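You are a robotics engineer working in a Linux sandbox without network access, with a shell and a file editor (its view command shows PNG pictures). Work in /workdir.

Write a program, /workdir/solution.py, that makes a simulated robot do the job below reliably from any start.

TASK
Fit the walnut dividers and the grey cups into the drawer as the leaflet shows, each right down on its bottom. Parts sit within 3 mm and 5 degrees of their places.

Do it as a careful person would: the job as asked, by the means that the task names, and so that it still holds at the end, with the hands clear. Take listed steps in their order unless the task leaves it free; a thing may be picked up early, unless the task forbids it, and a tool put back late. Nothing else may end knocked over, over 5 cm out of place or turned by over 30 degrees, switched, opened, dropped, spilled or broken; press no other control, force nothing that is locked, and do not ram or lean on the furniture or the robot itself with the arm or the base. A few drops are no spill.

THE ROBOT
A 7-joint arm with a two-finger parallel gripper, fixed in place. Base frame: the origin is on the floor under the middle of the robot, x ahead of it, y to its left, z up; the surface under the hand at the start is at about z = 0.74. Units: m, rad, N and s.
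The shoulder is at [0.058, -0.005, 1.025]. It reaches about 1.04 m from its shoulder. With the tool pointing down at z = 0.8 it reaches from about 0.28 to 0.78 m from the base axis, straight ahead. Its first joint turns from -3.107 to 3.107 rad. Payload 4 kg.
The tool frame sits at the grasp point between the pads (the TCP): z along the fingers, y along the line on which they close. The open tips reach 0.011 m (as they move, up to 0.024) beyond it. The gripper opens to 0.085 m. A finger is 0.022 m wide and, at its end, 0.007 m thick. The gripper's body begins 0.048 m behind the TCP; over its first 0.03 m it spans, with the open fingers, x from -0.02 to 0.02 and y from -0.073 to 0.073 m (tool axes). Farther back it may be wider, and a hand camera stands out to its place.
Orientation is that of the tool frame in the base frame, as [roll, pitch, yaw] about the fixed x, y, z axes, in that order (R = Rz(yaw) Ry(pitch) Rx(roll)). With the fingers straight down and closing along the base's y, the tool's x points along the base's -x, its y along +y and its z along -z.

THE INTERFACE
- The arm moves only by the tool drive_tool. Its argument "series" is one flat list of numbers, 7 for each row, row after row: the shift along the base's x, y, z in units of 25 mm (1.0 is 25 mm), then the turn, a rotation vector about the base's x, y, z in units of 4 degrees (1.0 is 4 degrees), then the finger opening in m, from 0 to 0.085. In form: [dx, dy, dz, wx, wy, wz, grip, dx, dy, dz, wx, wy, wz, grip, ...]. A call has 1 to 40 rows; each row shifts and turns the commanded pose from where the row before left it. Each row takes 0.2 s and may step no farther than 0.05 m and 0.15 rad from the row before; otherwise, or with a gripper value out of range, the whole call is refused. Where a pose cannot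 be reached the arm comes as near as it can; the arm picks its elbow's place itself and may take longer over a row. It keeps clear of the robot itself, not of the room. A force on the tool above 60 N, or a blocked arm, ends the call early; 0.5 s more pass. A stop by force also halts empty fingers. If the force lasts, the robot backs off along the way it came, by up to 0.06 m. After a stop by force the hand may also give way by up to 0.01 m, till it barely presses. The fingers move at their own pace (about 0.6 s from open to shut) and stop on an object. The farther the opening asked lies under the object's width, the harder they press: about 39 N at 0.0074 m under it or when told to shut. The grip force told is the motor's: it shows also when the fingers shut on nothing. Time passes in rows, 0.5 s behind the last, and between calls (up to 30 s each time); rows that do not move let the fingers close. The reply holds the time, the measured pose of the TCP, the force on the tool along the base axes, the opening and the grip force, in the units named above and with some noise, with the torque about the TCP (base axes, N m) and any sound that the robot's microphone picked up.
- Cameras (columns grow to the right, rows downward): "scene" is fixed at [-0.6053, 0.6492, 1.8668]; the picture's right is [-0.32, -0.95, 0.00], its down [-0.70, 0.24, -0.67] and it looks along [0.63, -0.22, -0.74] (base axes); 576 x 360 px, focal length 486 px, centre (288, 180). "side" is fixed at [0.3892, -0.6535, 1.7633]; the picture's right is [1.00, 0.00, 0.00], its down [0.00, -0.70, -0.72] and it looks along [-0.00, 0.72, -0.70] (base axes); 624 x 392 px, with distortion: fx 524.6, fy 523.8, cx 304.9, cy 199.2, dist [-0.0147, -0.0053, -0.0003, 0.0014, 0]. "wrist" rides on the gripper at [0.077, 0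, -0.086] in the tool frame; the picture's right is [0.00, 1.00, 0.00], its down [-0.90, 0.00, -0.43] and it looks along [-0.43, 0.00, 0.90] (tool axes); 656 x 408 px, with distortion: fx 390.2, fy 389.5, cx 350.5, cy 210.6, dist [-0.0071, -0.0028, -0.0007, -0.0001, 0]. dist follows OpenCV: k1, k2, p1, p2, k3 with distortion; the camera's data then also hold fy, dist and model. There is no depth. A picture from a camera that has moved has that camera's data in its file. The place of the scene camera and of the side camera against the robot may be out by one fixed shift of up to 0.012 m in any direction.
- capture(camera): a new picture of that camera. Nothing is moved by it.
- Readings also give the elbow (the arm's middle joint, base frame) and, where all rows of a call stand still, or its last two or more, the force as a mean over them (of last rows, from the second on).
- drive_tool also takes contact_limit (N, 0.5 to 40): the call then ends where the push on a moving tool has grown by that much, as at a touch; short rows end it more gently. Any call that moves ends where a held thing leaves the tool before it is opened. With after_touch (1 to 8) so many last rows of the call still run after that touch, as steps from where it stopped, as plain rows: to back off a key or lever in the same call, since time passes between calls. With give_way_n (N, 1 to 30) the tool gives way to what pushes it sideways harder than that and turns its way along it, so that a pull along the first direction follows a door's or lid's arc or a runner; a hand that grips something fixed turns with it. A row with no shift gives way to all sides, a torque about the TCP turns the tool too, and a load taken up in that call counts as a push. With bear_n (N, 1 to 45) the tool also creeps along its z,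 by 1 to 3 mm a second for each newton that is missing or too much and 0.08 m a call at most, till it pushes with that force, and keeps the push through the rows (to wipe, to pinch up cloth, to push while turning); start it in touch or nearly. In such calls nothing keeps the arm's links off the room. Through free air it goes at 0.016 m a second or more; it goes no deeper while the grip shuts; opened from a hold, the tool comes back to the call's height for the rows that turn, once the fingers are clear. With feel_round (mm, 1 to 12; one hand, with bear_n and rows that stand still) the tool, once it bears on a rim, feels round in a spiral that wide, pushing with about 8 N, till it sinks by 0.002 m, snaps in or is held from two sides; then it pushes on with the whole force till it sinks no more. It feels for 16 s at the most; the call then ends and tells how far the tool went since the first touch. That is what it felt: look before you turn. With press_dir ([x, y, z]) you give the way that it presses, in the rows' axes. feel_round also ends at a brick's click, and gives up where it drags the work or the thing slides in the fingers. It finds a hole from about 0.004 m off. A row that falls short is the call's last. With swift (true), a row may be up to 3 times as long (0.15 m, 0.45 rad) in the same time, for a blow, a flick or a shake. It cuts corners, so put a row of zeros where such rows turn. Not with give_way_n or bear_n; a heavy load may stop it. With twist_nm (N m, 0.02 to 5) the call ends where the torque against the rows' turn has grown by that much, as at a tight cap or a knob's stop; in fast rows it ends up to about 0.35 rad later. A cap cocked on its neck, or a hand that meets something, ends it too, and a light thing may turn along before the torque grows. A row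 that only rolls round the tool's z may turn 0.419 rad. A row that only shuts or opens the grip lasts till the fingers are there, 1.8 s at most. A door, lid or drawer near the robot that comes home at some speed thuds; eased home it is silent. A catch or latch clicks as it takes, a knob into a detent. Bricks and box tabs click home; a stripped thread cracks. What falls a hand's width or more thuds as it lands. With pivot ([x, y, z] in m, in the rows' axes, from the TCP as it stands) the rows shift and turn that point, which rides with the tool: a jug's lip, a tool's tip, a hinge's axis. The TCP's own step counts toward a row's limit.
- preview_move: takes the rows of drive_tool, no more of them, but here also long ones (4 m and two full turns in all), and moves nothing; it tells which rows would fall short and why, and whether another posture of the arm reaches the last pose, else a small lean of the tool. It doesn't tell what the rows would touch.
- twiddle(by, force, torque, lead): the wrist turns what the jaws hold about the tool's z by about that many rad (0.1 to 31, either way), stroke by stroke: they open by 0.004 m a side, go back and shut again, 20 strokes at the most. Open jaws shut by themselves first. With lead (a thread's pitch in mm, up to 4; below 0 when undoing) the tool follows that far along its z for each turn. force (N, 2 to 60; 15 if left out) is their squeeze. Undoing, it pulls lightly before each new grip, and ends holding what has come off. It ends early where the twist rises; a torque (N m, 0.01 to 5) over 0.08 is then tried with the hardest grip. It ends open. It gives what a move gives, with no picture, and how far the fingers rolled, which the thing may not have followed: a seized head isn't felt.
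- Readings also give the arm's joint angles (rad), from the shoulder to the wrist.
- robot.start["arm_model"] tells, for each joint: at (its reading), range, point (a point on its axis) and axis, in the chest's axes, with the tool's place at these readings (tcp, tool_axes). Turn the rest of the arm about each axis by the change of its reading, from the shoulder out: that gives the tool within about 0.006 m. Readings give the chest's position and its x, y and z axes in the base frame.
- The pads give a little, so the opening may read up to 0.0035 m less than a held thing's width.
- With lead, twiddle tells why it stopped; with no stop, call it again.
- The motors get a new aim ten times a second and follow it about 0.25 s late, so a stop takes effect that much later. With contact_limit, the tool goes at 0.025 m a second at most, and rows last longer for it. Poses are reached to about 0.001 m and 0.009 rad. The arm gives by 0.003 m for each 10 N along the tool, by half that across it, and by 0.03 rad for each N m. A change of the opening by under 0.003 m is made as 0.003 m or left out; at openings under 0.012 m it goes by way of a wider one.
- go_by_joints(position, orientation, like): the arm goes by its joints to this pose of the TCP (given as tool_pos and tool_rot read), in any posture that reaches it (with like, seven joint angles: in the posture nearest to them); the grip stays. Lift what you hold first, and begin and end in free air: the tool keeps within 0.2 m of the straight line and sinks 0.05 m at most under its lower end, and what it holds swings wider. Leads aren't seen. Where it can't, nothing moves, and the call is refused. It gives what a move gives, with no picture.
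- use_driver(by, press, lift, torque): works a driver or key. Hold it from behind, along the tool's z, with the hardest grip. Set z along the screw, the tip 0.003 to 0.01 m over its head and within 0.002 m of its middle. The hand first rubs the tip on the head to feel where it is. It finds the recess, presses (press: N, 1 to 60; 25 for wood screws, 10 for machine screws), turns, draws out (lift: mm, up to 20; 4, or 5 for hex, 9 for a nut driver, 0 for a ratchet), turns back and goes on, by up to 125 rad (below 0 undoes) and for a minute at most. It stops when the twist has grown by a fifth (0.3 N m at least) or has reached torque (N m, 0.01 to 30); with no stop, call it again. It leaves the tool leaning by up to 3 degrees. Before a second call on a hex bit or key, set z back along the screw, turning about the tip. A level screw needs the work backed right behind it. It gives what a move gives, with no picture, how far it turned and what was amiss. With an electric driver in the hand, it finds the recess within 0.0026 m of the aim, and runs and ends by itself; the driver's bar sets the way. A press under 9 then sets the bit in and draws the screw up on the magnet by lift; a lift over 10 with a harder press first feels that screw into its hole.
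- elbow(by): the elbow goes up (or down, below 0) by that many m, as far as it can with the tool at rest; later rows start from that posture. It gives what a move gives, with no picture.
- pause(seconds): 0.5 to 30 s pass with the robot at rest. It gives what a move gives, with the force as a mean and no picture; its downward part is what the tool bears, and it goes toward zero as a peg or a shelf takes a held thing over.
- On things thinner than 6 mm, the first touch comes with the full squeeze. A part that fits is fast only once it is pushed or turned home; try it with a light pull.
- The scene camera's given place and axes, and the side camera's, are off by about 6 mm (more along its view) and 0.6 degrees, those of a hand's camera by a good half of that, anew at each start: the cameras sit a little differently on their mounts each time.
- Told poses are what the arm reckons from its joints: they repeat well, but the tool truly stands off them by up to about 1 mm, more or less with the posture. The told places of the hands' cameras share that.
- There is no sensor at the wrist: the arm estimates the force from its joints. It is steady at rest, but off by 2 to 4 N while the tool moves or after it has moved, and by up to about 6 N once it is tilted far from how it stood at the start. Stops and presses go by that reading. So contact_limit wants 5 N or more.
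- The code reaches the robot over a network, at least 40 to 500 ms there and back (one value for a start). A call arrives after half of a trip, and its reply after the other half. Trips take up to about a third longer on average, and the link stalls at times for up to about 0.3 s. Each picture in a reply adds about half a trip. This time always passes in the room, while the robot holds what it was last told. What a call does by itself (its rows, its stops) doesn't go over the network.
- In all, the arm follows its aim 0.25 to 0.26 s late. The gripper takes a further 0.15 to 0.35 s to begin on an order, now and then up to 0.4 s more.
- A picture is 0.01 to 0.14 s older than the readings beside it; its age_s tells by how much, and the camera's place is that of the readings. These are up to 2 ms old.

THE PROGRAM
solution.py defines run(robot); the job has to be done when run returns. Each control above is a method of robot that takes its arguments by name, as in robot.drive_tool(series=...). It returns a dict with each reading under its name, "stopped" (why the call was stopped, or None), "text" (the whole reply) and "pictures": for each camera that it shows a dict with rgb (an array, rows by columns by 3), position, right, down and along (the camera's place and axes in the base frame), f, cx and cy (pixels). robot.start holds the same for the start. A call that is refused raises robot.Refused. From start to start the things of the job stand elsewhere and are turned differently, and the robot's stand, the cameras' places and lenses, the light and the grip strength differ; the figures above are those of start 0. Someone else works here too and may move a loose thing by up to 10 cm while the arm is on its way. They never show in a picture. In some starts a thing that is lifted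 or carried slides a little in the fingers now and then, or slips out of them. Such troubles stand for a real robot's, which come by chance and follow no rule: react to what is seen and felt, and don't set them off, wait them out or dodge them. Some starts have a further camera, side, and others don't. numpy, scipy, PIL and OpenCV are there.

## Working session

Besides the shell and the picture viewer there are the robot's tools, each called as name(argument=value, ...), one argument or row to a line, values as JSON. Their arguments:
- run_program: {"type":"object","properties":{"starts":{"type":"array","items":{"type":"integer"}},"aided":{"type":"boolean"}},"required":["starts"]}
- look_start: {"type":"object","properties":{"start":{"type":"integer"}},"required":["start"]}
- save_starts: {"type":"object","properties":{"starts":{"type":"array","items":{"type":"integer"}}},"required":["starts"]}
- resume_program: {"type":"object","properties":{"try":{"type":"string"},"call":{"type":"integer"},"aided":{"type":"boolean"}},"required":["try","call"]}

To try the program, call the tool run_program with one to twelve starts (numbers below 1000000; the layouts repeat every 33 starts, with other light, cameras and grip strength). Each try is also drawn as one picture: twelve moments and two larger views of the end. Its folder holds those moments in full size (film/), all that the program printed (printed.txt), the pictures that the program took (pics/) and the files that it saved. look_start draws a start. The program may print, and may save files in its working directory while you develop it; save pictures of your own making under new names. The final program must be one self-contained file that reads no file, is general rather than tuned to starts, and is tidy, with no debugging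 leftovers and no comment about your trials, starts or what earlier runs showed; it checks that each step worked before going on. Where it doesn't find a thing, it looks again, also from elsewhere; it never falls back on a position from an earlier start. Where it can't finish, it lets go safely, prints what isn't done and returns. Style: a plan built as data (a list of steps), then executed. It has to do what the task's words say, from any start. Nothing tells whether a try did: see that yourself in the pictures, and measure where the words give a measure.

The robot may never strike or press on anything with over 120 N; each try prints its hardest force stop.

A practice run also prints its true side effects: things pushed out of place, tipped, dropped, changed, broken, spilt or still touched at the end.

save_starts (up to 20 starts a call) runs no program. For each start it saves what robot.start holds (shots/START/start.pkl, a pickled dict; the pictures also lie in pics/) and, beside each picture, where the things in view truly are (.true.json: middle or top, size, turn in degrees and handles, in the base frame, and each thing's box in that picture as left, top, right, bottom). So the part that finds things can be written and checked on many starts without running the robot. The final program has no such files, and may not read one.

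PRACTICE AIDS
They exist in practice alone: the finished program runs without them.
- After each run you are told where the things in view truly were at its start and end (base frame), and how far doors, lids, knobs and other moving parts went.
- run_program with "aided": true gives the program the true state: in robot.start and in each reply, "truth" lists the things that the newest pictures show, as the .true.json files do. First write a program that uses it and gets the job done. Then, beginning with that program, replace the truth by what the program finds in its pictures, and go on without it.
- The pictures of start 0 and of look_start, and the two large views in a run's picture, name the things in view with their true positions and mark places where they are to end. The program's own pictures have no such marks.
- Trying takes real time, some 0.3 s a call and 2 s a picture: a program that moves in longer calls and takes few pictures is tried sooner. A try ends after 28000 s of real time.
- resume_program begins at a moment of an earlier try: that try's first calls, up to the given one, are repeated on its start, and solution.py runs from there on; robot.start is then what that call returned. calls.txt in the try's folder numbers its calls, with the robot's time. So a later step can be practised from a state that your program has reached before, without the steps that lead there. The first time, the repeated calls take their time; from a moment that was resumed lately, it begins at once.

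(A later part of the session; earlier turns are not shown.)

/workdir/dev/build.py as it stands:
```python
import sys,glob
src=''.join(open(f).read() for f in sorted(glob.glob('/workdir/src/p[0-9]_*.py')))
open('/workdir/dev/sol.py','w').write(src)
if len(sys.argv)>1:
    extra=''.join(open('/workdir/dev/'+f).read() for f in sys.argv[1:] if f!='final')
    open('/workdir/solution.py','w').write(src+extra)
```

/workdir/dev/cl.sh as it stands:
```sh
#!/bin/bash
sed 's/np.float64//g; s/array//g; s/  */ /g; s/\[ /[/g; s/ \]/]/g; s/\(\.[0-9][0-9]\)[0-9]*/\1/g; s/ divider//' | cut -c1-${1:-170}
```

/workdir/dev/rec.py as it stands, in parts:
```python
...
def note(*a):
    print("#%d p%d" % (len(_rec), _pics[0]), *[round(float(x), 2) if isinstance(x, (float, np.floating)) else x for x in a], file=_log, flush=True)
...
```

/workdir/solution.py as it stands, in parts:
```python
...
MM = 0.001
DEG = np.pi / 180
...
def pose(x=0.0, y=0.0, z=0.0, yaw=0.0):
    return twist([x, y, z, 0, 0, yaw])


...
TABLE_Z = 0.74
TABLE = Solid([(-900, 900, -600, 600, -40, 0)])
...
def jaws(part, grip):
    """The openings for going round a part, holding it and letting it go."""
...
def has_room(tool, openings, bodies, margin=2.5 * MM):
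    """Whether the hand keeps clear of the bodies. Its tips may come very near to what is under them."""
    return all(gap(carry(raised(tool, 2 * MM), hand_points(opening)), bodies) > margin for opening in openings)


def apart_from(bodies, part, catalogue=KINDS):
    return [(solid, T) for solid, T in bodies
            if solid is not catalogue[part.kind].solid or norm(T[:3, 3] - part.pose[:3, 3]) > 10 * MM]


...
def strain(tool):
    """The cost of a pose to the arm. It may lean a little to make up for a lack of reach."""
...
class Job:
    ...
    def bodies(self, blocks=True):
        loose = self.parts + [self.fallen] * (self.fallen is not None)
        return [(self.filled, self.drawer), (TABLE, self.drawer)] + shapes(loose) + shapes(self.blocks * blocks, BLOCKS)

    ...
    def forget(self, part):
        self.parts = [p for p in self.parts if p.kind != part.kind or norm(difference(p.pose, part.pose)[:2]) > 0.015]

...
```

run_program(
  starts=[335,347,432,435,438,441,444,447,450,453],
)

```text
start 335: the program ran to its end; ended at 589 s after 300 calls; force stops 0; side effects: none; picture: runs/041_start335/film.png
truly, at the start (base frame, m): long divider middle [0.431, -0.472, 0.77], turned -139.0 degrees; long divider middle [0.458, -0.502, 0.77], turned -139.0 degrees; notched crossbar middle [0.626, -0.115, 0.77], turned -144.0 degrees; notched crossbar middle [0.592, -0.14, 0.77], turned -144.0 degrees; short divider middle [0.089, -0.406, 0.77], turned -108.0 degrees; short divider middle [0.075, -0.449, 0.77], turned -108.0 degrees; short divider middle [0.061, -0.492, 0.77], turned -108.0 degrees; short divider middle [0.206, -0.606, 0.77], turned -136.0 degrees; short divider middle [0.173, -0.637, 0.77], turned -136.0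 degrees; short divider middle [0.141, -0.669, 0.77], turned -136.0 degrees; square cup middle [0.497, 0.014, 0.769], turned -31.0 degrees; square cup middle [0.618, 0.034, 0.769], turned -172.0 degrees; square cup middle [0.774, -0.149, 0.769], turned -163.0 degrees; grooved drawer middle [0.361, -0.297, 0.786], turned -135.0 degrees; wide slotted block middle [0.075, -0.449, 0.751], turned -108.0 degrees; long slotted block middle [0.444, -0.487, 0.751], turned -49.0 degrees
truly, at the end (base frame, m): long divider middle [0.392, -0.314, 0.771], turned -135.0 degrees; long divider middle [0.343, -0.265, 0.771], turned -135.0 degrees; notched crossbar middle [0.321, -0.337, 0.771], turned -135.0 degrees; notched crossbar middle [0.274, -0.383, 0.771], turned -135.0 degrees; short divider middle [0.368, -0.29, 0.771], turned -135.0 degrees; short divider middle [0.461, -0.197, 0.771], turned -135.0 degrees; short divider middle [0.366, -0.194, 0.771], turned -135.0 degrees; short divider middle [0.417, -0.339, 0.771], turned -135.0 degrees; short divider middle [0.464, -0.292, 0.771], turned -135.0 degrees; short divider middle [0.51, -0.246, 0.771], turned -135.0 degrees; square cup middle [0.248, -0.311, 0.778], turned -45.0 degrees; square cup middle [0.347, -0.41, 0.778], turned 135.0 degrees; square cup middle [0.251, -0.406, 0.778], turned 47.0 degrees; grooved drawer middle [0.361, -0.297, 0.786], turned -135.0 degrees; wide slotted block middle [0.075, -0.448, 0.751], turned -108.0 degrees; long slotted block middle [0.444, -0.486, 0.751], turned -49.0 degrees

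start 347: the program ran to its end; ended at 644 s after 311 calls; force stops 0; side effects: none; picture: runs/041_start347/film.png
truly, at the start (base frame, m): long divider middle [0.482, 0.499, 0.77], turned -55.0 degrees; long divider middle [0.515, 0.522, 0.77], turned -55.0 degrees; notched crossbar middle [0.139, 0.685, 0.77], turned -39.0 degrees; notched crossbar middle [0.172, 0.659, 0.77], turned -39.0 degrees; short divider middle [0.505, 0.166, 0.77], turned -43.0 degrees; short divider middle [0.538, 0.135, 0.77], turned -43.0 degrees; short divider middle [0.571, 0.105, 0.77], turned -43.0 degrees; short divider middle [0.59, 0.209, 0.77], turned -23.0 degrees; short divider middle [0.632, 0.192, 0.77], turned -23.0 degrees; short divider middle [0.673, 0.174, 0.77], turned -23.0 degrees; square cup middle [0.015, 0.59, 0.769], turned -34.0 degrees; square cup middle [0.029, 0.78, 0.769], turned 164.0 degrees; square cup middle [0.224, 0.832, 0.769], turned -50.0 degrees; grooved drawer middle [0.332, 0.396, 0.786], turned -45.0 degrees; narrow slotted block middle [0.156, 0.672, 0.751], turned -39.0 degrees; long slotted block middle [0.498, 0.511, 0.751], turned 35.0 degrees
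truly, at the end (base frame, m): long divider middle [0.35, 0.428, 0.771], turned -45.0 degrees; long divider middle [0.301, 0.379, 0.771], turned -45.0 degrees; notched crossbar middle [0.372, 0.357, 0.771], turned -45.0 degrees; notched crossbar middle [0.419, 0.31, 0.771], turned -45.0 degrees; short divider middle [0.325, 0.403, 0.771], turned -45.0 degrees; short divider middle [0.232, 0.496, 0.771], turned -45.0 degrees; short divider middle [0.23, 0.401, 0.771], turned -45.0 degrees; short divider middle [0.374, 0.452, 0.771], turned -45.0 degrees; short divider middle [0.328, 0.499, 0.771], turned -45.0 degrees; short divider middle [0.281, 0.546, 0.771], turned -45.0 degrees; square cup middle [0.347, 0.286, 0.778], turned -45.0 degrees; square cup middle [0.444, 0.383, 0.778], turned 134.0 degrees; square cup middle [0.442, 0.285, 0.778], turned -135.0 degrees; grooved drawer middle [0.332, 0.396, 0.786], turned -45.0 degrees; wide slotted block middle [0.538, 0.135, 0.751], turned -43.0 degrees; wide slotted block middle [0.631, 0.192, 0.751], turned -22.0 degrees

start 432: the program ran to its end; ended at 590 s after 312 calls; force stops 0; side effects: none; picture: runs/041_start432/film.png
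truly, at the start (base frame, m): long divider middle [0.394, 0.583, 0.77], turned -35.0 degrees; long divider middle [0.416, 0.616, 0.77], turned -35.0 degrees; notched crossbar middle [0.083, 0.649, 0.77], turned -51.0 degrees; notched crossbar middle [0.109, 0.616, 0.77], turned -51.0 degrees; short divider middle [0.414, 0.174, 0.77], turned -6.0 degrees; short divider middle [0.459, 0.17, 0.77], turned -6.0 degrees; short divider middle [0.504, 0.165, 0.77], turned -6.0 degrees; short divider middle [0.643, 0.348, 0.77], turned -63.0 degrees; short divider middle [0.663, 0.308, 0.77], turned -63.0 degrees; short divider middle [0.683, 0.268, 0.77], turned -63.0 degrees; square cup middle [-0.012, 0.671, 0.769], turned -47.0 degrees; square cup middle [0.051, 0.729, 0.769], turned -61.0 degrees; square cup middle [0.193, 0.829, 0.769], turned 81.0 degrees; narrow slotted block middle [0.096, 0.633, 0.751], turned -51.0 degrees
truly, at the end (base frame, m): long divider middle [0.314, 0.463, 0.771], turned -45.0 degrees; long divider middle [0.266, 0.415, 0.771], turned -45.0 degrees; notched crossbar middle [0.337, 0.392, 0.771], turned -45.0 degrees; notched crossbar middle [0.383, 0.346, 0.771], turned -45.0 degrees; short divider middle [0.245, 0.581, 0.771], turned -45.0 degrees; short divider middle [0.29, 0.439, 0.771], turned -45.0 degrees; short divider middle [0.196, 0.532, 0.771], turned -45.0 degrees; short divider middle [0.292, 0.534, 0.771], turned -45.0 degrees; short divider middle [0.194, 0.437, 0.771], turned -45.0 degrees; short divider middle [0.339, 0.488, 0.771], turned -45.0 degrees; square cup middle [0.313, 0.32, 0.778], turned -135.0 degrees; square cup middle [0.409, 0.416, 0.778], turned -135.0 degrees; square cup middle [0.407, 0.323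, 0.778], turned -45.0 degrees; grooved drawer middle [0.296, 0.432, 0.786], turned -45.0 degrees; wide slotted block middle [0.458, 0.17, 0.751], turned -5.0 degrees; wide slotted block middle [0.663, 0.309, 0.751], turned -63.0 degrees

start 435: the program ran to its end; ended at 620 s after 305 calls; force stops 0; side effects: none; picture: runs/041_start435/film.png
truly, at the start (base frame, m): long divider middle [0.536, 0.374, 0.77], turned -51.0 degrees; long divider middle [0.567, 0.399, 0.77], turned -51.0 degrees; notched crossbar middle [0.112, 0.54, 0.77], turned -34.0 degrees; notched crossbar middle [0.147, 0.517, 0.77], turned -34.0 degrees; short divider middle [0.51, 0.097, 0.77], turned -12.0 degrees; short divider middle [0.554, 0.087, 0.77], turned -12.0 degrees; short divider middle [0.598, 0.078, 0.77], turned -12.0 degrees; short divider middle [0.62, 0.187, 0.77], turned -50.0 degrees; short divider middle [0.649, 0.152, 0.77], turned -50.0 degrees; short divider middle [0.678, 0.117, 0.77], turned -50.0 degrees; square cup middle [-0.039, 0.524, 0.769], turned -139.0 degrees; square cup middle [-0.03, 0.645, 0.769], turned 178.0 degrees; square cup middle [0.077, 0.771, 0.769], turned 109.0 degrees; narrow slotted block middle [0.129, 0.529, 0.751], turned -34.0 degrees; grooved drawer middle [0.332, 0.326, 0.786], turned -45.0 degrees
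truly, at the end (base frame, m): long divider middle [0.35, 0.357, 0.771], turned -45.0 degrees; long divider middle [0.301, 0.308, 0.771], turned -45.0 degrees; notched crossbar middle [0.372, 0.286, 0.771], turned -45.0 degrees; notched crossbar middle [0.418, 0.239, 0.771], turned -45.0 degrees; short divider middle [0.325, 0.333, 0.771], turned -45.0 degrees; short divider middle [0.374, 0.382, 0.771], turned -45.0 degrees; short divider middle [0.281, 0.475, 0.771], turned -45.0 degrees; short divider middle [0.232, 0.426, 0.771], turned -45.0 degrees; short divider middle [0.229, 0.331, 0.771], turned -45.0 degrees; short divider middle [0.327, 0.428, 0.771], turned -45.0 degrees; square cup middle [0.347, 0.213, 0.778], turned 135.0 degrees; square cup middle [0.444, 0.311, 0.778], turned 135.0 degrees; square cup middle [0.442, 0.215, 0.778], turned -45.0 degrees; grooved drawer middle [0.332, 0.326, 0.786], turned -45.0 degrees; wide slotted block middle [0.553, 0.088, 0.751], turned -11.0 degrees; long slotted block middle [0.552, 0.386, 0.751], turned 39.0 degrees

start 438: the program ran to its end; ended at 559 s after 302 calls; force stops 0; side effects: none; picture: runs/041_start438/film.png
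truly, at the start (base frame, m): long divider middle [0.597, -0.076, 0.77], turned -102.0 degrees; long divider middle [0.636, -0.084, 0.77], turned -102.0 degrees; notched crossbar middle [0.569, 0.224, 0.77], turned -106.0 degrees; notched crossbar middle [0.558, 0.184, 0.77], turned -106.0 degrees; short divider middle [0.339, -0.413, 0.77], turned -68.0 degrees; short divider middle [0.356, -0.454, 0.77], turned -68.0 degrees; short divider middle [0.373, -0.496, 0.77], turned -68.0 degrees; short divider middle [0.472, -0.442, 0.77], turned -81.0 degrees; short divider middle [0.479, -0.486, 0.77], turned -81.0 degrees; short divider middle [0.486, -0.531, 0.77], turned -81.0 degrees; square cup middle [0.37, 0.21, 0.769], turned 171.0 degrees; square cup middle [0.322, 0.327, 0.769], turned 121.0 degrees; square cup middle [0.653, 0.345, 0.769], turned -105.0 degrees; grooved drawer middle [0.415, -0.105, 0.786], turned -90.0 degrees; narrow slotted block middle [0.563, 0.204, 0.751], turned -106.0 degrees; long slotted block middle [0.617, -0.08, 0.751], turned -12.0 degrees
truly, at the end (base frame, m): long divider middle [0.449, -0.095, 0.771], turned -90.0 degrees; long divider middle [0.38, -0.095, 0.771], turned -90.0 degrees; notched crossbar middle [0.415, -0.161, 0.771], turned -90.0 degrees; notched crossbar middle [0.414, -0.227, 0.771], turned -90.0 degrees; short divider middle [0.415, -0.095, 0.771], turned -90.0 degrees; short divider middle [0.415, 0.037, 0.771], turned -90.0 degrees; short divider middle [0.483, -0.029, 0.771], turned -90.0 degrees; short divider middle [0.346, -0.029, 0.771], turned -90.0 degrees; short divider middle [0.484, -0.095, 0.771], turned -90.0 degrees; short divider middle [0.484, 0.037, 0.771], turned -90.0 degrees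; square cup middle [0.484, -0.194, 0.778], turned 180.0 degrees; square cup middle [0.345, -0.196, 0.778], turned 90.0 degrees; square cup middle [0.414, -0.259, 0.778], turned 91.0 degrees; grooved drawer middle [0.415, -0.105, 0.786], turned -90.0 degrees; wide slotted block middle [0.355, -0.453, 0.751], turned -68.0 degrees; wide slotted block middle [0.479, -0.485, 0.751], turned -81.0 degrees

start 441: the program ran to its end; ended at 570 s after 300 calls; force stops 0; side effects: none; picture: runs/041_start441/film.png
truly, at the start (base frame, m): long divider middle [0.599, 0.074, 0.77], turned -101.0 degrees; long divider middle [0.638, 0.067, 0.77], turned -101.0 degrees; notched crossbar middle [0.494, 0.34, 0.77], turned -96.0 degrees; notched crossbar middle [0.49, 0.298, 0.77], turned -96.0 degrees; short divider middle [0.416, -0.223, 0.77], turned -88.0 degrees; short divider middle [0.418, -0.268, 0.77], turned -88.0 degrees; short divider middle [0.419, -0.313, 0.77], turned -88.0 degrees; short divider middle [0.507, -0.256, 0.77], turned -56.0 degrees; short divider middle [0.532, -0.293, 0.77], turned -56.0 degrees; short divider middle [0.557, -0.33, 0.77], turned -56.0 degrees; square cup middle [0.336, 0.398, 0.769], turned -172.0 degrees; square cup middle [0.62, 0.544, 0.769], turned 0.0 degrees; square cup middle [0.457, 0.428, 0.769], turned -144.0 degrees; grooved drawer middle [0.415, 0.045, 0.786], turned -90.0 degrees; narrow slotted block middle [0.492, 0.319, 0.751], turned -96.0 degrees; long slotted block middle [0.618, 0.071, 0.751], turned -11.0 degrees
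truly, at the end (base frame, m): long divider middle [0.45, 0.055, 0.771], turned -90.0 degrees; long divider middle [0.38, 0.055, 0.771], turned -90.0 degrees; notched crossbar middle [0.415, -0.011, 0.771], turned -90.0 degrees; notched crossbar middle [0.415, -0.077, 0.771], turned -90.0 degrees; short divider middle [0.415, 0.055, 0.771], turned -90.0 degrees; short divider middle [0.415, 0.187, 0.771], turned -90.0 degrees; short divider middle [0.346, 0.121, 0.771], turned -90.0 degrees; short divider middle [0.484, 0.055, 0.771], turned -90.0 degrees; short divider middle [0.485, 0.121, 0.771], turned -90.0 degrees; short divider middle [0.484, 0.187, 0.771], turned -90.0 degrees; square cup middle [0.345, -0.044, 0.778], turned 90.0 degrees; square cup middle [0.414, -0.109, 0.778], turned -90.0 degrees; square cup middle [0.485, -0.045, 0.778], turned -180.0 degrees; grooved drawer middle [0.415, 0.046, 0.786], turned -90.0 degrees; wide slotted block middle [0.418, -0.268, 0.751], turned -88.0 degrees; wide slotted block middle [0.531, -0.293, 0.751], turned -56.0 degrees

start 444: the program ran to its end; ended at 606 s after 305 calls; force stops 0; side effects: none; picture: runs/041_start444/film.png
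truly, at the start (base frame, m): long divider middle [0.559, -0.366, 0.77], turned -143.0 degrees; long divider middle [0.583, -0.398, 0.77], turned -143.0 degrees; notched crossbar middle [0.69, -0.07, 0.77], turned -120.0 degrees; notched crossbar middle [0.669, -0.106, 0.77], turned -120.0 degrees; short divider middle [0.178, -0.477, 0.77], turned -126.0 degrees; short divider middle [0.151, -0.514, 0.77], turned -126.0 degrees; short divider middle [0.125, -0.55, 0.77], turned -126.0 degrees; short divider middle [0.308, -0.574, 0.77], turned -111.0 degrees; short divider middle [0.292, -0.616, 0.77], turned -111.0 degrees; short divider middle [0.276, -0.658, 0.77], turned -111.0 degrees; square cup middle [0.607, 0.072, 0.769], turned 55.0 degrees; square cup middle [0.746, 0.05, 0.769], turned 20.0 degrees; square cup middle [0.921, -0.061, 0.769], turned 64.0 degrees; grooved drawer middle [0.396, -0.261, 0.786], turned -135.0 degrees; long slotted block middle [0.571, -0.382, 0.751], turned -53.0 degrees; wide slotted block middle [0.151, -0.514, 0.751], turned -126.0 degrees
truly, at the end (base frame, m): long divider middle [0.427, -0.279, 0.771], turned -135.0 degrees; long divider middle [0.379, -0.23, 0.771], turned -135.0 degrees; notched crossbar middle [0.356, -0.301, 0.771], turned -135.0 degrees; notched crossbar middle [0.31, -0.348, 0.771], turned -135.0 degrees; short divider middle [0.403, -0.254, 0.771], turned -135.0 degrees; short divider middle [0.496, -0.161, 0.771], turned -135.0 degrees; short divider middle [0.401, -0.159, 0.771], turned -135.0 degrees; short divider middle [0.452, -0.303, 0.771], turned -135.0 degrees; short divider middle [0.499, -0.256, 0.771], turned -135.0 degrees; short divider middle [0.546, -0.21, 0.771], turned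 -135.0 degrees; square cup middle [0.284, -0.276, 0.778], turned 44.0 degrees; square cup middle [0.382, -0.373, 0.778], turned -45.0 degrees; square cup middle [0.286, -0.372, 0.778], turned -46.0 degrees; grooved drawer middle [0.396, -0.261, 0.786], turned -135.0 degrees; wide slotted block middle [0.152, -0.513, 0.751], turned -126.0 degrees; wide slotted block middle [0.292, -0.615, 0.751], turned -110.0 degrees

start 447: the program ran to its end; ended at 655 s after 338 calls; force stops 0; side effects: none; picture: runs/041_start447/film.png
truly, at the start (base frame, m): long divider middle [0.577, 0.019, 0.77], turned -92.0 degrees; long divider middle [0.617, 0.018, 0.77], turned -92.0 degrees; notched crossbar middle [0.501, 0.445, 0.77], turned -78.0 degrees; notched crossbar middle [0.51, 0.404, 0.77], turned -78.0 degrees; short divider middle [0.328, -0.159, 0.77], turned -56.0 degrees; short divider middle [0.354, -0.196, 0.77], turned -56.0 degrees; short divider middle [0.379, -0.233, 0.77], turned -56.0 degrees; short divider middle [0.505, -0.144, 0.77], turned -104.0 degrees; short divider middle [0.494, -0.187, 0.77], turned -104.0 degrees; short divider middle [0.483, -0.231, 0.77], turned -104.0 degrees; square cup middle [0.293, 0.627, 0.769], turned 110.0 degrees; square cup middle [0.552, 0.525, 0.769], turned -70.0 degrees; square cup middle [0.387, 0.63, 0.769], turned 25.0 degrees; grooved drawer middle [0.415, 0.145, 0.786], turned -90.0 degrees; long slotted block middle [0.597, 0.019, 0.751], turned -2.0 degrees; wide slotted block middle [0.494, -0.187, 0.751], turned -104.0 degrees
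truly, at the end (base frame, m): long divider middle [0.45, 0.155, 0.771], turned -90.0 degrees; long divider middle [0.38, 0.155, 0.771], turned -90.0 degrees; notched crossbar middle [0.415, 0.089, 0.771], turned -90.0 degrees; notched crossbar middle [0.415, 0.023, 0.771], turned -90.0 degrees; short divider middle [0.415, 0.287, 0.771], turned -90.0 degrees; short divider middle [0.484, 0.221, 0.771], turned -90.0 degrees; short divider middle [0.485, 0.287, 0.771], turned -90.0 degrees; short divider middle [0.415, 0.154, 0.771], turned -90.0 degrees; short divider middle [0.346, 0.221, 0.771], turned -90.0 degrees; short divider middle [0.484, 0.155, 0.771], turned -90.0 degrees; square cup middle [0.346, 0.057, 0.778], turned 1.0 degrees; square cup middle [0.415, -0.01, 0.778], turned -178.0 degrees; square cup middle [0.485, 0.055, 0.778], turned 0.0 degrees; grooved drawer middle [0.415, 0.145, 0.786], turned -90.0 degrees; long slotted block middle [0.596, 0.019, 0.751], turned -2.0 degrees; wide slotted block middle [0.494, -0.188, 0.751], turned -105.0 degrees

start 450: the program ran to its end; ended at 685 s after 307 calls; force stops 0; side effects: none; picture: runs/041_start450/film.png
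truly, at the start (base frame, m): long divider middle [0.614, 0.191, 0.77], turned -97.0 degrees; long divider middle [0.654, 0.186, 0.77], turned -97.0 degrees; notched crossbar middle [0.486, 0.516, 0.77], turned -104.0 degrees; notched crossbar middle [0.476, 0.475, 0.77], turned -104.0 degrees; short divider middle [0.398, -0.07, 0.77], turned -97.0 degrees; short divider middle [0.392, -0.115, 0.77], turned -97.0 degrees; short divider middle [0.386, -0.159, 0.77], turned -97.0 degrees; short divider middle [0.491, -0.131, 0.77], turned -91.0 degrees; short divider middle [0.491, -0.176, 0.77], turned -91.0 degrees; short divider middle [0.49, -0.221, 0.77], turned -91.0 degrees; square cup middle [0.324, 0.661, 0.769], turned 96.0 degrees; square cup middle [0.323, 0.526, 0.769], turned -26.0 degrees; square cup middle [0.616, 0.654, 0.769], turned -87.0 degrees; narrow slotted block middle [0.481, 0.496, 0.751], turned -104.0 degrees; grooved drawer middle [0.415, 0.195, 0.786], turned -90.0 degrees
truly, at the end (base frame, m): long divider middle [0.45, 0.205, 0.771], turned -90.0 degrees; long divider middle [0.381, 0.205, 0.771], turned -90.0 degrees; notched crossbar middle [0.415, 0.139, 0.771], turned -90.0 degrees; notched crossbar middle [0.415, 0.073, 0.771], turned -90.0 degrees; short divider middle [0.485, 0.337, 0.771], turned -90.0 degrees; short divider middle [0.416, 0.205, 0.771], turned -90.0 degrees; short divider middle [0.415, 0.337, 0.771], turned -90.0 degrees; short divider middle [0.346, 0.27, 0.771], turned -90.0 degrees; short divider middle [0.484, 0.205, 0.771], turned -90.0 degrees; short divider middle [0.485, 0.271, 0.771], turned -90.0 degrees; square cup middle [0.483, 0.106, 0.778], turned 1.0 degrees; square cup middle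 [0.347, 0.107, 0.778], turned -90.0 degrees; square cup middle [0.416, 0.04, 0.778], turned 90.0 degrees; grooved drawer middle [0.415, 0.195, 0.786], turned -90.0 degrees; wide slotted block middle [0.391, -0.116, 0.751], turned -97.0 degrees; wide slotted block middle [0.49, -0.176, 0.751], turned -90.0 degrees

start 453: the program ran to its end; ended at 684 s after 345 calls; force stops 0; side effects: none; picture: runs/041_start453/film.png
truly, at the start (base frame, m): long divider middle [0.46, 0.471, 0.77], turned -32.0 degrees; long divider middle [0.481, 0.505, 0.77], turned -32.0 degrees; notched crossbar middle [0.08, 0.57, 0.77], turned -51.0 degrees; notched crossbar middle [0.107, 0.538, 0.77], turned -51.0 degrees; short divider middle [0.496, 0.144, 0.77], turned -71.0 degrees; short divider middle [0.511, 0.102, 0.77], turned -71.0 degrees; short divider middle [0.526, 0.06, 0.77], turned -71.0 degrees; short divider middle [0.58, 0.235, 0.77], turned -46.0 degrees; short divider middle [0.612, 0.202, 0.77], turned -46.0 degrees; short divider middle [0.643, 0.17, 0.77], turned -46.0 degrees; square cup middle [-0.06, 0.607, 0.769], turned 84.0 degrees; square cup middle [0.113, 0.711, 0.769], turned -78.0 degrees; square cup middle [0.031, 0.8, 0.769], turned -155.0 degrees; wide slotted block middle [0.511, 0.102, 0.751], turned -71.0 degrees; grooved drawer middle [0.296, 0.361, 0.786], turned -45.0 degrees; wide slotted block middle [0.612, 0.202, 0.751], turned -46.0 degrees
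truly, at the end (base frame, m): long divider middle [0.314, 0.392, 0.771], turned -45.0 degrees; long divider middle [0.265, 0.343, 0.771], turned -45.0 degrees; notched crossbar middle [0.336, 0.321, 0.771], turned -45.0 degrees; notched crossbar middle [0.383, 0.274, 0.771], turned -45.0 degrees; short divider middle [0.29, 0.368, 0.771], turned -45.0 degrees; short divider middle [0.196, 0.461, 0.771], turned -45.0 degrees; short divider middle [0.194, 0.366, 0.771], turned -45.0 degrees; short divider middle [0.339, 0.416, 0.771], turned -45.0 degrees; short divider middle [0.292, 0.463, 0.771], turned -45.0 degrees; short divider middle [0.246, 0.51, 0.771], turned -45.0 degrees; square cup middle [0.312, 0.249, 0.778], turned 45.0 degrees; square cup middle [0.408, 0.347, 0.778], turned -136.0 degrees; square cup middle [0.408, 0.251, 0.778], turned 45.0 degrees; grooved drawer middle [0.297, 0.361, 0.786], turned -45.0 degrees; wide slotted block middle [0.511, 0.103, 0.751], turned -71.0 degrees; wide slotted block middle [0.611, 0.203, 0.751], turned -46.0 degrees
```

```bash
cd /workdir/dev; python3 ds.py 041 900; cat ../runs/041_*/printed.txt | head -5; grep -h ' hand ' ../runs/041_*/log.txt | awk '$4<0.5{print $4}' | sort | tr '\n' ' '
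```

```text
== 041_start335
== 041_start347
== 041_start432
== 041_start435
== 041_start438
== 041_start441
== 041_start444
== 041_start447
    [#125 the crossbar has moved in the fingers] p0=-1
== 041_start450
== 041_start453
    [#253 the cup does not stand as it seemed to]
0.45 0.47 0.47 
```

```bash
cd /workdir/dev; grep -e ' survey' ../runs/041_start453/log.txt | ./cl.sh 330; awk '{n=substr($1,2)+0; if(n>=248 && n<=292) print}' ../runs/041_start453/log.txt | grep -v spot | ./cl.sh 170
```

```text
#39 p15 survey 13 4 [('lo', 47, 193), ('lo', 38, 233), ('cr', -250, -10), ('cr', -292, -5), ('sh', 344, -31), ('sh', 344, 110), ('sh', 385, -51), ('sh', 303, -12), ('sh', 299, 112), ('sh', 389, 110), ('cu', -487, 124), ('cu', -415, -78), ('cu', -368, 119)]
#277 p66 survey 3 4 [('cu', -487, 125), ('cu', -360, -68), ('cu', -364, 117)]
#248 p55 !! drive_tool stopped in row 17: the force on the tool changed by as much as was asked []
#248 p55 PRESS 0 True 0.16 [-0.3 -0.7 1.7] 
#249 p55 MARK 10 call 249 t 492.7
#253 p56 PICK cup tilt 0.17 roll -18.51 seen 0.14 358 [-6.16 5.03 0.01 0.03 -0. 0.59] 
#253 p56 TROUBLE the cup does not stand as it seemed to
#257 p57 drawer 0.87 [289.41 368.03 739.52 0.47 0.35 -786.05]
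#277 p66 survey 3 4 [('cu', -487, 125), ('cu', -360, -68), ('cu', -364, 117)]
#281 p67 PICK cup tilt 0.24 roll -13.61 seen 0.71 368 [-0.51 0.14 -0.59 0.04 0.08 0.54] 
#285 p67 shut 57.0 [0.05 0.01 -0.27 -0.16 -0.17 0.13] [-0.3 -2.1 2.] 20.2
#288 p68 hand 0.45 [-0.16 0.07 1.02 0.01 0.29 -0.05]
#288 p68 drawer 0.84 [-0.23 -0.25 -0.3 0.05 0.02 -0.07] ends [98.72 98.75] 
#290 p68 settle [0.25 0.17 63.94 -0.15 -0.05 -0.08]
#291 p68 push 68.0 [0. 0.] True [0.33 -0.33 54.94 -0.15 -0.05 -0.08] [-0.5 -0.5 0.1]
#292 p69 follow 0.44 0.06 0.44 0.08
#292 p69 drawer 0.81 [0.15 -0.26 -0.09 -0.02 -0.03 -0.03] ends [63.44 63.43] 
```

```bash
cd /workdir/dev; cat > xlate.py <<'EOF'


# ---- practice: the part is not where the last look had it
_sight = Job.sight; _late = {}; _rng = np.random.default_rng()
def _shifted(job, grasp):
    grasp = _sight(job, grasp); n = len(job.done); part = grasp.part
    left = _late.setdefault(n, 3 if part.kind == "cup" else int(_rng.random() < 0.25))
    if left and part.pose[2, 2] > 0.999 and grasp.goal[2, 3] < TABLE_Z + 0.02 and abs((inv(job.drawer) @ grasp.goal)[1, 3]) < 0.08:
        others = [b for b in apart_from(job.bodies(), part) if part.kind == "cup" or norm(b[1][:2, 3] - part.pose[:2, 3]) > 0.1 or b[0] is job.filled or b[0] is TABLE]
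        for _ in range(50):
            a, d, t = _rng.uniform(0, 6.28), _rng.uniform(0.003, 0.06) * _rng.choice((0.35, 1)), _rng.uniform(-15, 15) * _rng.choice((0, 1))
            new = part._replace(pose=part.pose @ pose(d * np.cos(a), d * np.sin(a), 0, t * DEG * (part.kind == "cup")))
            if has_room(new.pose @ grasp.grip, jaws(new, grasp.grip)[:1], others) and strain(new.pose @ grasp.grip) < np.inf:
                _late[n] -= 1; job.forget(part); job.parts.append(new)
                note("TIDY LATE", part.kind[:2], "%.0f,%.0f,%.0f" % (d * np.cos(a) / MM, d * np.sin(a) / MM, t * (part.kind == "cup")))
                return grasp._replace(part=new)
    return grasp
Job.sight = _shifted
EOF
python3 build.py rec.py xlate.py; tail -5 ../solution.py
```

```text
                _late[n] -= 1; job.forget(part); job.parts.append(new)
                note("TIDY LATE", part.kind[:2], "%.0f,%.0f,%.0f" % (d * np.cos(a) / MM, d * np.sin(a) / MM, t * (part.kind == "cup")))
                return grasp._replace(part=new)
    return grasp
Job.sight = _shifted
```

run_program(
  starts=[4,7,13,15,19,29],
  aided=true,
)

```text
start 4: the program ran to its end; ended at 2030 s after 1000 calls; force stops 0; side effects: none; picture: runs/042_start4/film.png
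truly, at the start (base frame, m): long divider middle [0.601, 0.073, 0.77], turned -95.0 degrees; long divider middle [0.641, 0.07, 0.77], turned -95.0 degrees; notched crossbar middle [0.475, 0.348, 0.77], turned -96.0 degrees; notched crossbar middle [0.47, 0.307, 0.77], turned -96.0 degrees; short divider middle [0.381, -0.248, 0.77], turned -98.0 degrees; short divider middle [0.374, -0.293, 0.77], turned -98.0 degrees; short divider middle [0.368, -0.337, 0.77], turned -98.0 degrees; short divider middle [0.534, -0.247, 0.77], turned -125.0 degrees; short divider middle [0.508, -0.283, 0.77], turned -125.0 degrees; short divider middle [0.481, -0.32, 0.77], turned -125.0 degrees; square cup middle [0.29, 0.34, 0.769], turned 12.0 degrees; square cup middle [0.475, 0.419, 0.769], turned 97.0 degrees; square cup middle [0.683, 0.335, 0.769], turned 71.0 degrees; grooved drawer middle [0.415, 0.045, 0.786], turned -90.0 degrees; wide slotted block middle [0.508, -0.283, 0.751], turned -125.0 degrees; wide slotted block middle [0.374, -0.293, 0.751], turned -98.0 degrees
truly, at the end (base frame, m): long divider middle [0.449, 0.055, 0.771], turned -90.0 degrees; long divider middle [0.38, 0.055, 0.771], turned -90.0 degrees; notched crossbar middle [0.415, -0.011, 0.771], turned -90.0 degrees; notched crossbar middle [0.415, -0.077, 0.771], turned -90.0 degrees; short divider middle [0.415, 0.055, 0.771], turned -90.0 degrees; short divider middle [0.415, 0.187, 0.771], turned -90.0 degrees; short divider middle [0.484, 0.121, 0.771], turned -90.0 degrees; short divider middle [0.484, 0.187, 0.771], turned -90.0 degrees; short divider middle [0.484, 0.055, 0.771], turned -90.0 degrees; short divider middle [0.345, 0.121, 0.771], turned -90.0 degrees; square cup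 middle [0.347, -0.044, 0.778], turned 0.0 degrees; square cup middle [0.484, -0.045, 0.778], turned 90.0 degrees; square cup middle [0.415, -0.11, 0.778], turned -91.0 degrees; grooved drawer middle [0.415, 0.045, 0.786], turned -90.0 degrees; wide slotted block middle [0.375, -0.289, 0.751], turned -99.0 degrees; wide slotted block middle [0.507, -0.284, 0.751], turned -126.0 degrees

start 7: the program ran to its end; ended at 1445 s after 782 calls; force stops 0; side effects: none; picture: runs/042_start7/film.png
truly, at the start (base frame, m): long divider middle [0.641, -0.159, 0.77], turned -91.0 degrees; long divider middle [0.681, -0.16, 0.77], turned -91.0 degrees; notched crossbar middle [0.564, 0.181, 0.77], turned -105.0 degrees; notched crossbar middle [0.553, 0.141, 0.77], turned -105.0 degrees; short divider middle [0.376, -0.423, 0.77], turned -76.0 degrees; short divider middle [0.387, -0.466, 0.77], turned -76.0 degrees; short divider middle [0.398, -0.51, 0.77], turned -76.0 degrees; short divider middle [0.661, -0.461, 0.77], turned -116.0 degrees; short divider middle [0.642, -0.501, 0.77], turned -116.0 degrees; short divider middle [0.623, -0.542, 0.77], turned -116.0 degrees; square cup middle [0.372, 0.19, 0.769], turned 117.0 degrees; square cup middle [0.45, 0.29, 0.769], turned 104.0 degrees; square cup middle [0.685, 0.299, 0.769], turned 89.0 degrees; grooved drawer middle [0.465, -0.155, 0.786], turned -90.0 degrees; long slotted block middle [0.661, -0.16, 0.751], turned -1.0 degrees; narrow slotted block middle [0.559, 0.161, 0.751], turned -105.0 degrees
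truly, at the end (base frame, m): long divider middle [0.5, -0.145, 0.771], turned -90.0 degrees; long divider middle [0.431, -0.145, 0.771], turned -90.0 degrees; notched crossbar middle [0.465, -0.211, 0.771], turned -90.0 degrees; notched crossbar middle [0.465, -0.277, 0.771], turned -90.0 degrees; short divider middle [0.396, -0.079, 0.771], turned -90.0 degrees; short divider middle [0.465, -0.145, 0.771], turned -90.0 degrees; short divider middle [0.465, -0.013, 0.771], turned -90.0 degrees; short divider middle [0.535, -0.145, 0.771], turned 89.0 degrees; short divider middle [0.535, -0.079, 0.771], turned -90.0 degrees; short divider middle [0.534, -0.013, 0.771], turned -90.0 degrees; square cup middle [0.398, -0.244, 0.778], turned 90.0 degrees; square cup middle [0.535, -0.244, 0.778], turned 91.0 degrees; square cup middle [0.466, -0.31, 0.778], turned 0.0 degrees; grooved drawer middle [0.465, -0.155, 0.786], turned -90.0 degrees; wide slotted block middle [0.386, -0.464, 0.751], turned -75.0 degrees; long slotted block middle [0.662, -0.16, 0.751], turned -1.0 degrees

start 13: the program ran to its end; ended at 1544 s after 838 calls; force stops 0; side effects: none; picture: runs/042_start13/film.png
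truly, at the start (base frame, m): long divider middle [0.371, 0.515, 0.77], turned -45.0 degrees; long divider middle [0.399, 0.544, 0.77], turned -45.0 degrees; notched crossbar middle [0.066, 0.635, 0.77], turned -61.0 degrees; notched crossbar middle [0.086, 0.599, 0.77], turned -61.0 degrees; short divider middle [0.459, 0.121, 0.77], turned -8.0 degrees; short divider middle [0.503, 0.114, 0.77], turned -8.0 degrees; short divider middle [0.548, 0.108, 0.77], turned -8.0 degrees; short divider middle [0.588, 0.363, 0.77], turned -44.0 degrees; short divider middle [0.621, 0.332, 0.77], turned -44.0 degrees; short divider middle [0.653, 0.3, 0.77], turned -44.0 degrees; square cup middle [-0.043, 0.522, 0.769], turned 134.0 degrees; square cup middle [-0.116, 0.663, 0.769], turned -166.0 degrees; square cup middle [-0.003, 0.688, 0.769], turned 96.0 degrees; wide slotted block middle [0.503, 0.114, 0.751], turned -8.0 degrees; wide slotted block middle [0.621, 0.332, 0.751], turned -44.0 degrees; grooved drawer middle [0.261, 0.396, 0.786], turned -45.0 degrees
truly, at the end (base frame, m): long divider middle [0.279, 0.428, 0.771], turned -45.0 degrees; long divider middle [0.23, 0.379, 0.771], turned -45.0 degrees; notched crossbar middle [0.301, 0.356, 0.771], turned -45.0 degrees; notched crossbar middle [0.348, 0.31, 0.771], turned -45.0 degrees; short divider middle [0.255, 0.403, 0.771], turned -45.0 degrees; short divider middle [0.161, 0.497, 0.771], turned -45.0 degrees; short divider middle [0.303, 0.453, 0.771], turned -45.0 degrees; short divider middle [0.159, 0.401, 0.771], turned -45.0 degrees; short divider middle [0.257, 0.499, 0.771], turned -45.0 degrees; short divider middle [0.209, 0.545, 0.771], turned -45.0 degrees; square cup middle [0.276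, 0.284, 0.778], turned 45.0 degrees; square cup middle [0.374, 0.382, 0.778], turned 135.0 degrees; square cup middle [0.371, 0.287, 0.778], turned -45.0 degrees; grooved drawer middle [0.261, 0.396, 0.786], turned -45.0 degrees; wide slotted block middle [0.497, 0.115, 0.751], turned -8.0 degrees; long slotted block middle [0.382, 0.526, 0.751], turned 45.0 degrees

start 15: the program ran to its end; ended at 1779 s after 906 calls; force stops 0; side effects: tidy cup1 on the floor; picture: runs/042_start15/film.png
truly, at the start (base frame, m): long divider middle [0.559, -0.366, 0.77], turned -143.0 degrees; long divider middle [0.583, -0.398, 0.77], turned -143.0 degrees; notched crossbar middle [0.69, -0.07, 0.77], turned -120.0 degrees; notched crossbar middle [0.669, -0.106, 0.77], turned -120.0 degrees; short divider middle [0.178, -0.477, 0.77], turned -126.0 degrees; short divider middle [0.151, -0.514, 0.77], turned -126.0 degrees; short divider middle [0.125, -0.55, 0.77], turned -126.0 degrees; short divider middle [0.308, -0.574, 0.77], turned -111.0 degrees; short divider middle [0.292, -0.616, 0.77], turned -111.0 degrees; short divider middle [0.276, -0.658, 0.77], turned -111.0 degrees; square cup middle [0.607, 0.072, 0.769], turned 55.0 degrees; square cup middle [0.746, 0.05, 0.769], turned 20.0 degrees; square cup middle [0.921, -0.061, 0.769], turned 64.0 degrees; grooved drawer middle [0.396, -0.261, 0.786], turned -135.0 degrees; wide slotted block middle [0.151, -0.514, 0.751], turned -126.0 degrees; wide slotted block middle [0.292, -0.616, 0.751], turned -111.0 degrees
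truly, at the end (base frame, m): long divider middle [0.427, -0.279, 0.771], turned -135.0 degrees; long divider middle [0.379, -0.23, 0.771], turned -135.0 degrees; notched crossbar middle [0.357, -0.301, 0.771], turned -135.0 degrees; notched crossbar middle [0.31, -0.348, 0.771], turned -135.0 degrees; short divider middle [0.403, -0.255, 0.771], turned -135.0 degrees; short divider middle [0.496, -0.162, 0.771], turned -135.0 degrees; short divider middle [0.401, -0.16, 0.771], turned -135.0 degrees; short divider middle [0.452, -0.303, 0.771], turned -135.0 degrees; short divider middle [0.499, -0.257, 0.771], turned -135.0 degrees; short divider middle [0.545, -0.21, 0.771], turned -135.0 degrees; square cup middle [0.285, -0.276, 0.778], turned 45.0 degrees; square cup middle [1.121, 1.088, 0.029], turned 129.0 degrees; square cup middle [0.382, -0.375, 0.778], turned 45.0 degrees; narrow slotted block middle [0.679, -0.087, 0.751], turned -120.0 degrees; bumper carton middle [1.054, -0.205, 0.775], turned -127.0 degrees
Stopped: the cup could not be fitted.
Not done: the cup of panel 6, at x 165 mm, y 0 mm in the drawer.

start 19: the program ran to its end; ended at 2365 s after 1006 calls; force stops 0; side effects: none; picture: runs/042_start19/film.png
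truly, at the start (base frame, m): long divider middle [0.761, 0.018, 0.77], turned -81.0 degrees; long divider middle [0.801, 0.024, 0.77], turned -81.0 degrees; notched crossbar middle [0.586, 0.406, 0.77], turned -96.0 degrees; notched crossbar middle [0.581, 0.364, 0.77], turned -96.0 degrees; short divider middle [0.54, -0.176, 0.77], turned -88.0 degrees; short divider middle [0.542, -0.221, 0.77], turned -88.0 degrees; short divider middle [0.544, -0.266, 0.77], turned -88.0 degrees; short divider middle [0.657, -0.208, 0.77], turned -100.0 degrees; short divider middle [0.649, -0.252, 0.77], turned -100.0 degrees; short divider middle [0.641, -0.297, 0.77], turned -100.0 degrees; square cup middle [0.48, 0.57, 0.769], turned 148.0 degrees; square cup middle [0.591, 0.514, 0.769], turned 51.0 degrees; square cup middle [0.769, 0.491, 0.769], turned 46.0 degrees; grooved drawer middle [0.565, 0.095, 0.786], turned -90.0 degrees; wide slotted block middle [0.542, -0.221, 0.751], turned -88.0 degrees; long slotted block middle [0.781, 0.021, 0.751], turned 9.0 degrees
truly, at the end (base frame, m): long divider middle [0.599, 0.105, 0.771], turned -90.0 degrees; long divider middle [0.53, 0.105, 0.771], turned -90.0 degrees; notched crossbar middle [0.565, 0.039, 0.771], turned -90.0 degrees; notched crossbar middle [0.565, -0.027, 0.771], turned -90.0 degrees; short divider middle [0.565, 0.105, 0.771], turned -90.0 degrees; short divider middle [0.565, 0.237, 0.771], turned -90.0 degrees; short divider middle [0.496, 0.171, 0.771], turned -90.0 degrees; short divider middle [0.634, 0.105, 0.771], turned -90.0 degrees; short divider middle [0.634, 0.171, 0.771], turned -90.0 degrees; short divider middle [0.634, 0.237, 0.771], turned -90.0 degrees; square cup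 middle [0.496, 0.005, 0.778], turned 89.0 degrees; square cup middle [0.634, 0.005, 0.778], turned 0.0 degrees; square cup middle [0.564, -0.061, 0.778], turned -90.0 degrees; grooved drawer middle [0.565, 0.095, 0.786], turned -90.0 degrees; wide slotted block middle [0.542, -0.219, 0.751], turned -88.0 degrees; wide slotted block middle [0.649, -0.251, 0.751], turned -101.0 degrees

start 29: the program ran to its end; ended at 1635 s after 892 calls; force stops 0; side effects: none; picture: runs/042_start29/film.png
truly, at the start (base frame, m): long divider middle [0.681, 0.109, 0.77], turned -86.0 degrees; long divider middle [0.721, 0.112, 0.77], turned -86.0 degrees; notched crossbar middle [0.459, 0.496, 0.77], turned -95.0 degrees; notched crossbar middle [0.455, 0.454, 0.77], turned -95.0 degrees; short divider middle [0.476, -0.106, 0.77], turned -118.0 degrees; short divider middle [0.455, -0.146, 0.77], turned -118.0 degrees; short divider middle [0.433, -0.185, 0.77], turned -118.0 degrees; short divider middle [0.606, -0.124, 0.77], turned -92.0 degrees; short divider middle [0.605, -0.169, 0.77], turned -92.0 degrees; short divider middle [0.603, -0.214, 0.77], turned -92.0 degrees; square cup middle [0.436, 0.626, 0.769], turned 125.0 degrees; square cup middle [0.537, 0.635, 0.769], turned -76.0 degrees; square cup middle [0.626, 0.667, 0.769], turned -7.0 degrees; grooved drawer middle [0.515, 0.195, 0.786], turned -90.0 degrees; narrow slotted block middle [0.457, 0.475, 0.751], turned -95.0 degrees; long slotted block middle [0.701, 0.111, 0.751], turned 4.0 degrees
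truly, at the end (base frame, m): long divider middle [0.55, 0.205, 0.771], turned -90.0 degrees; long divider middle [0.481, 0.205, 0.771], turned -90.0 degrees; notched crossbar middle [0.515, 0.139, 0.771], turned -90.0 degrees; notched crossbar middle [0.515, 0.073, 0.771], turned -90.0 degrees; short divider middle [0.446, 0.271, 0.771], turned -90.0 degrees; short divider middle [0.515, 0.337, 0.771], turned -90.0 degrees; short divider middle [0.515, 0.205, 0.771], turned -90.0 degrees; short divider middle [0.585, 0.205, 0.771], turned -90.0 degrees; short divider middle [0.585, 0.271, 0.771], turned -90.0 degrees; short divider middle [0.584, 0.337, 0.771], turned -90.0 degrees; square cup middle [0.445, 0.105, 0.778], turned 89.0 degrees; square cup middle [0.584, 0.108, 0.778], turned -90.0 degrees; square cup middle [0.517, 0.042, 0.809], turned 180.0 degrees; grooved drawer middle [0.515, 0.195, 0.786], turned -90.0 degrees; long slotted block middle [0.706, 0.111, 0.751], turned 5.0 degrees; wide slotted block middle [0.605, -0.169, 0.751], turned -91.0 degrees
Stopped: the cup could not be fitted.
Not done: the cup of panel 6, at x 165 mm, y 0 mm in the drawer.
```

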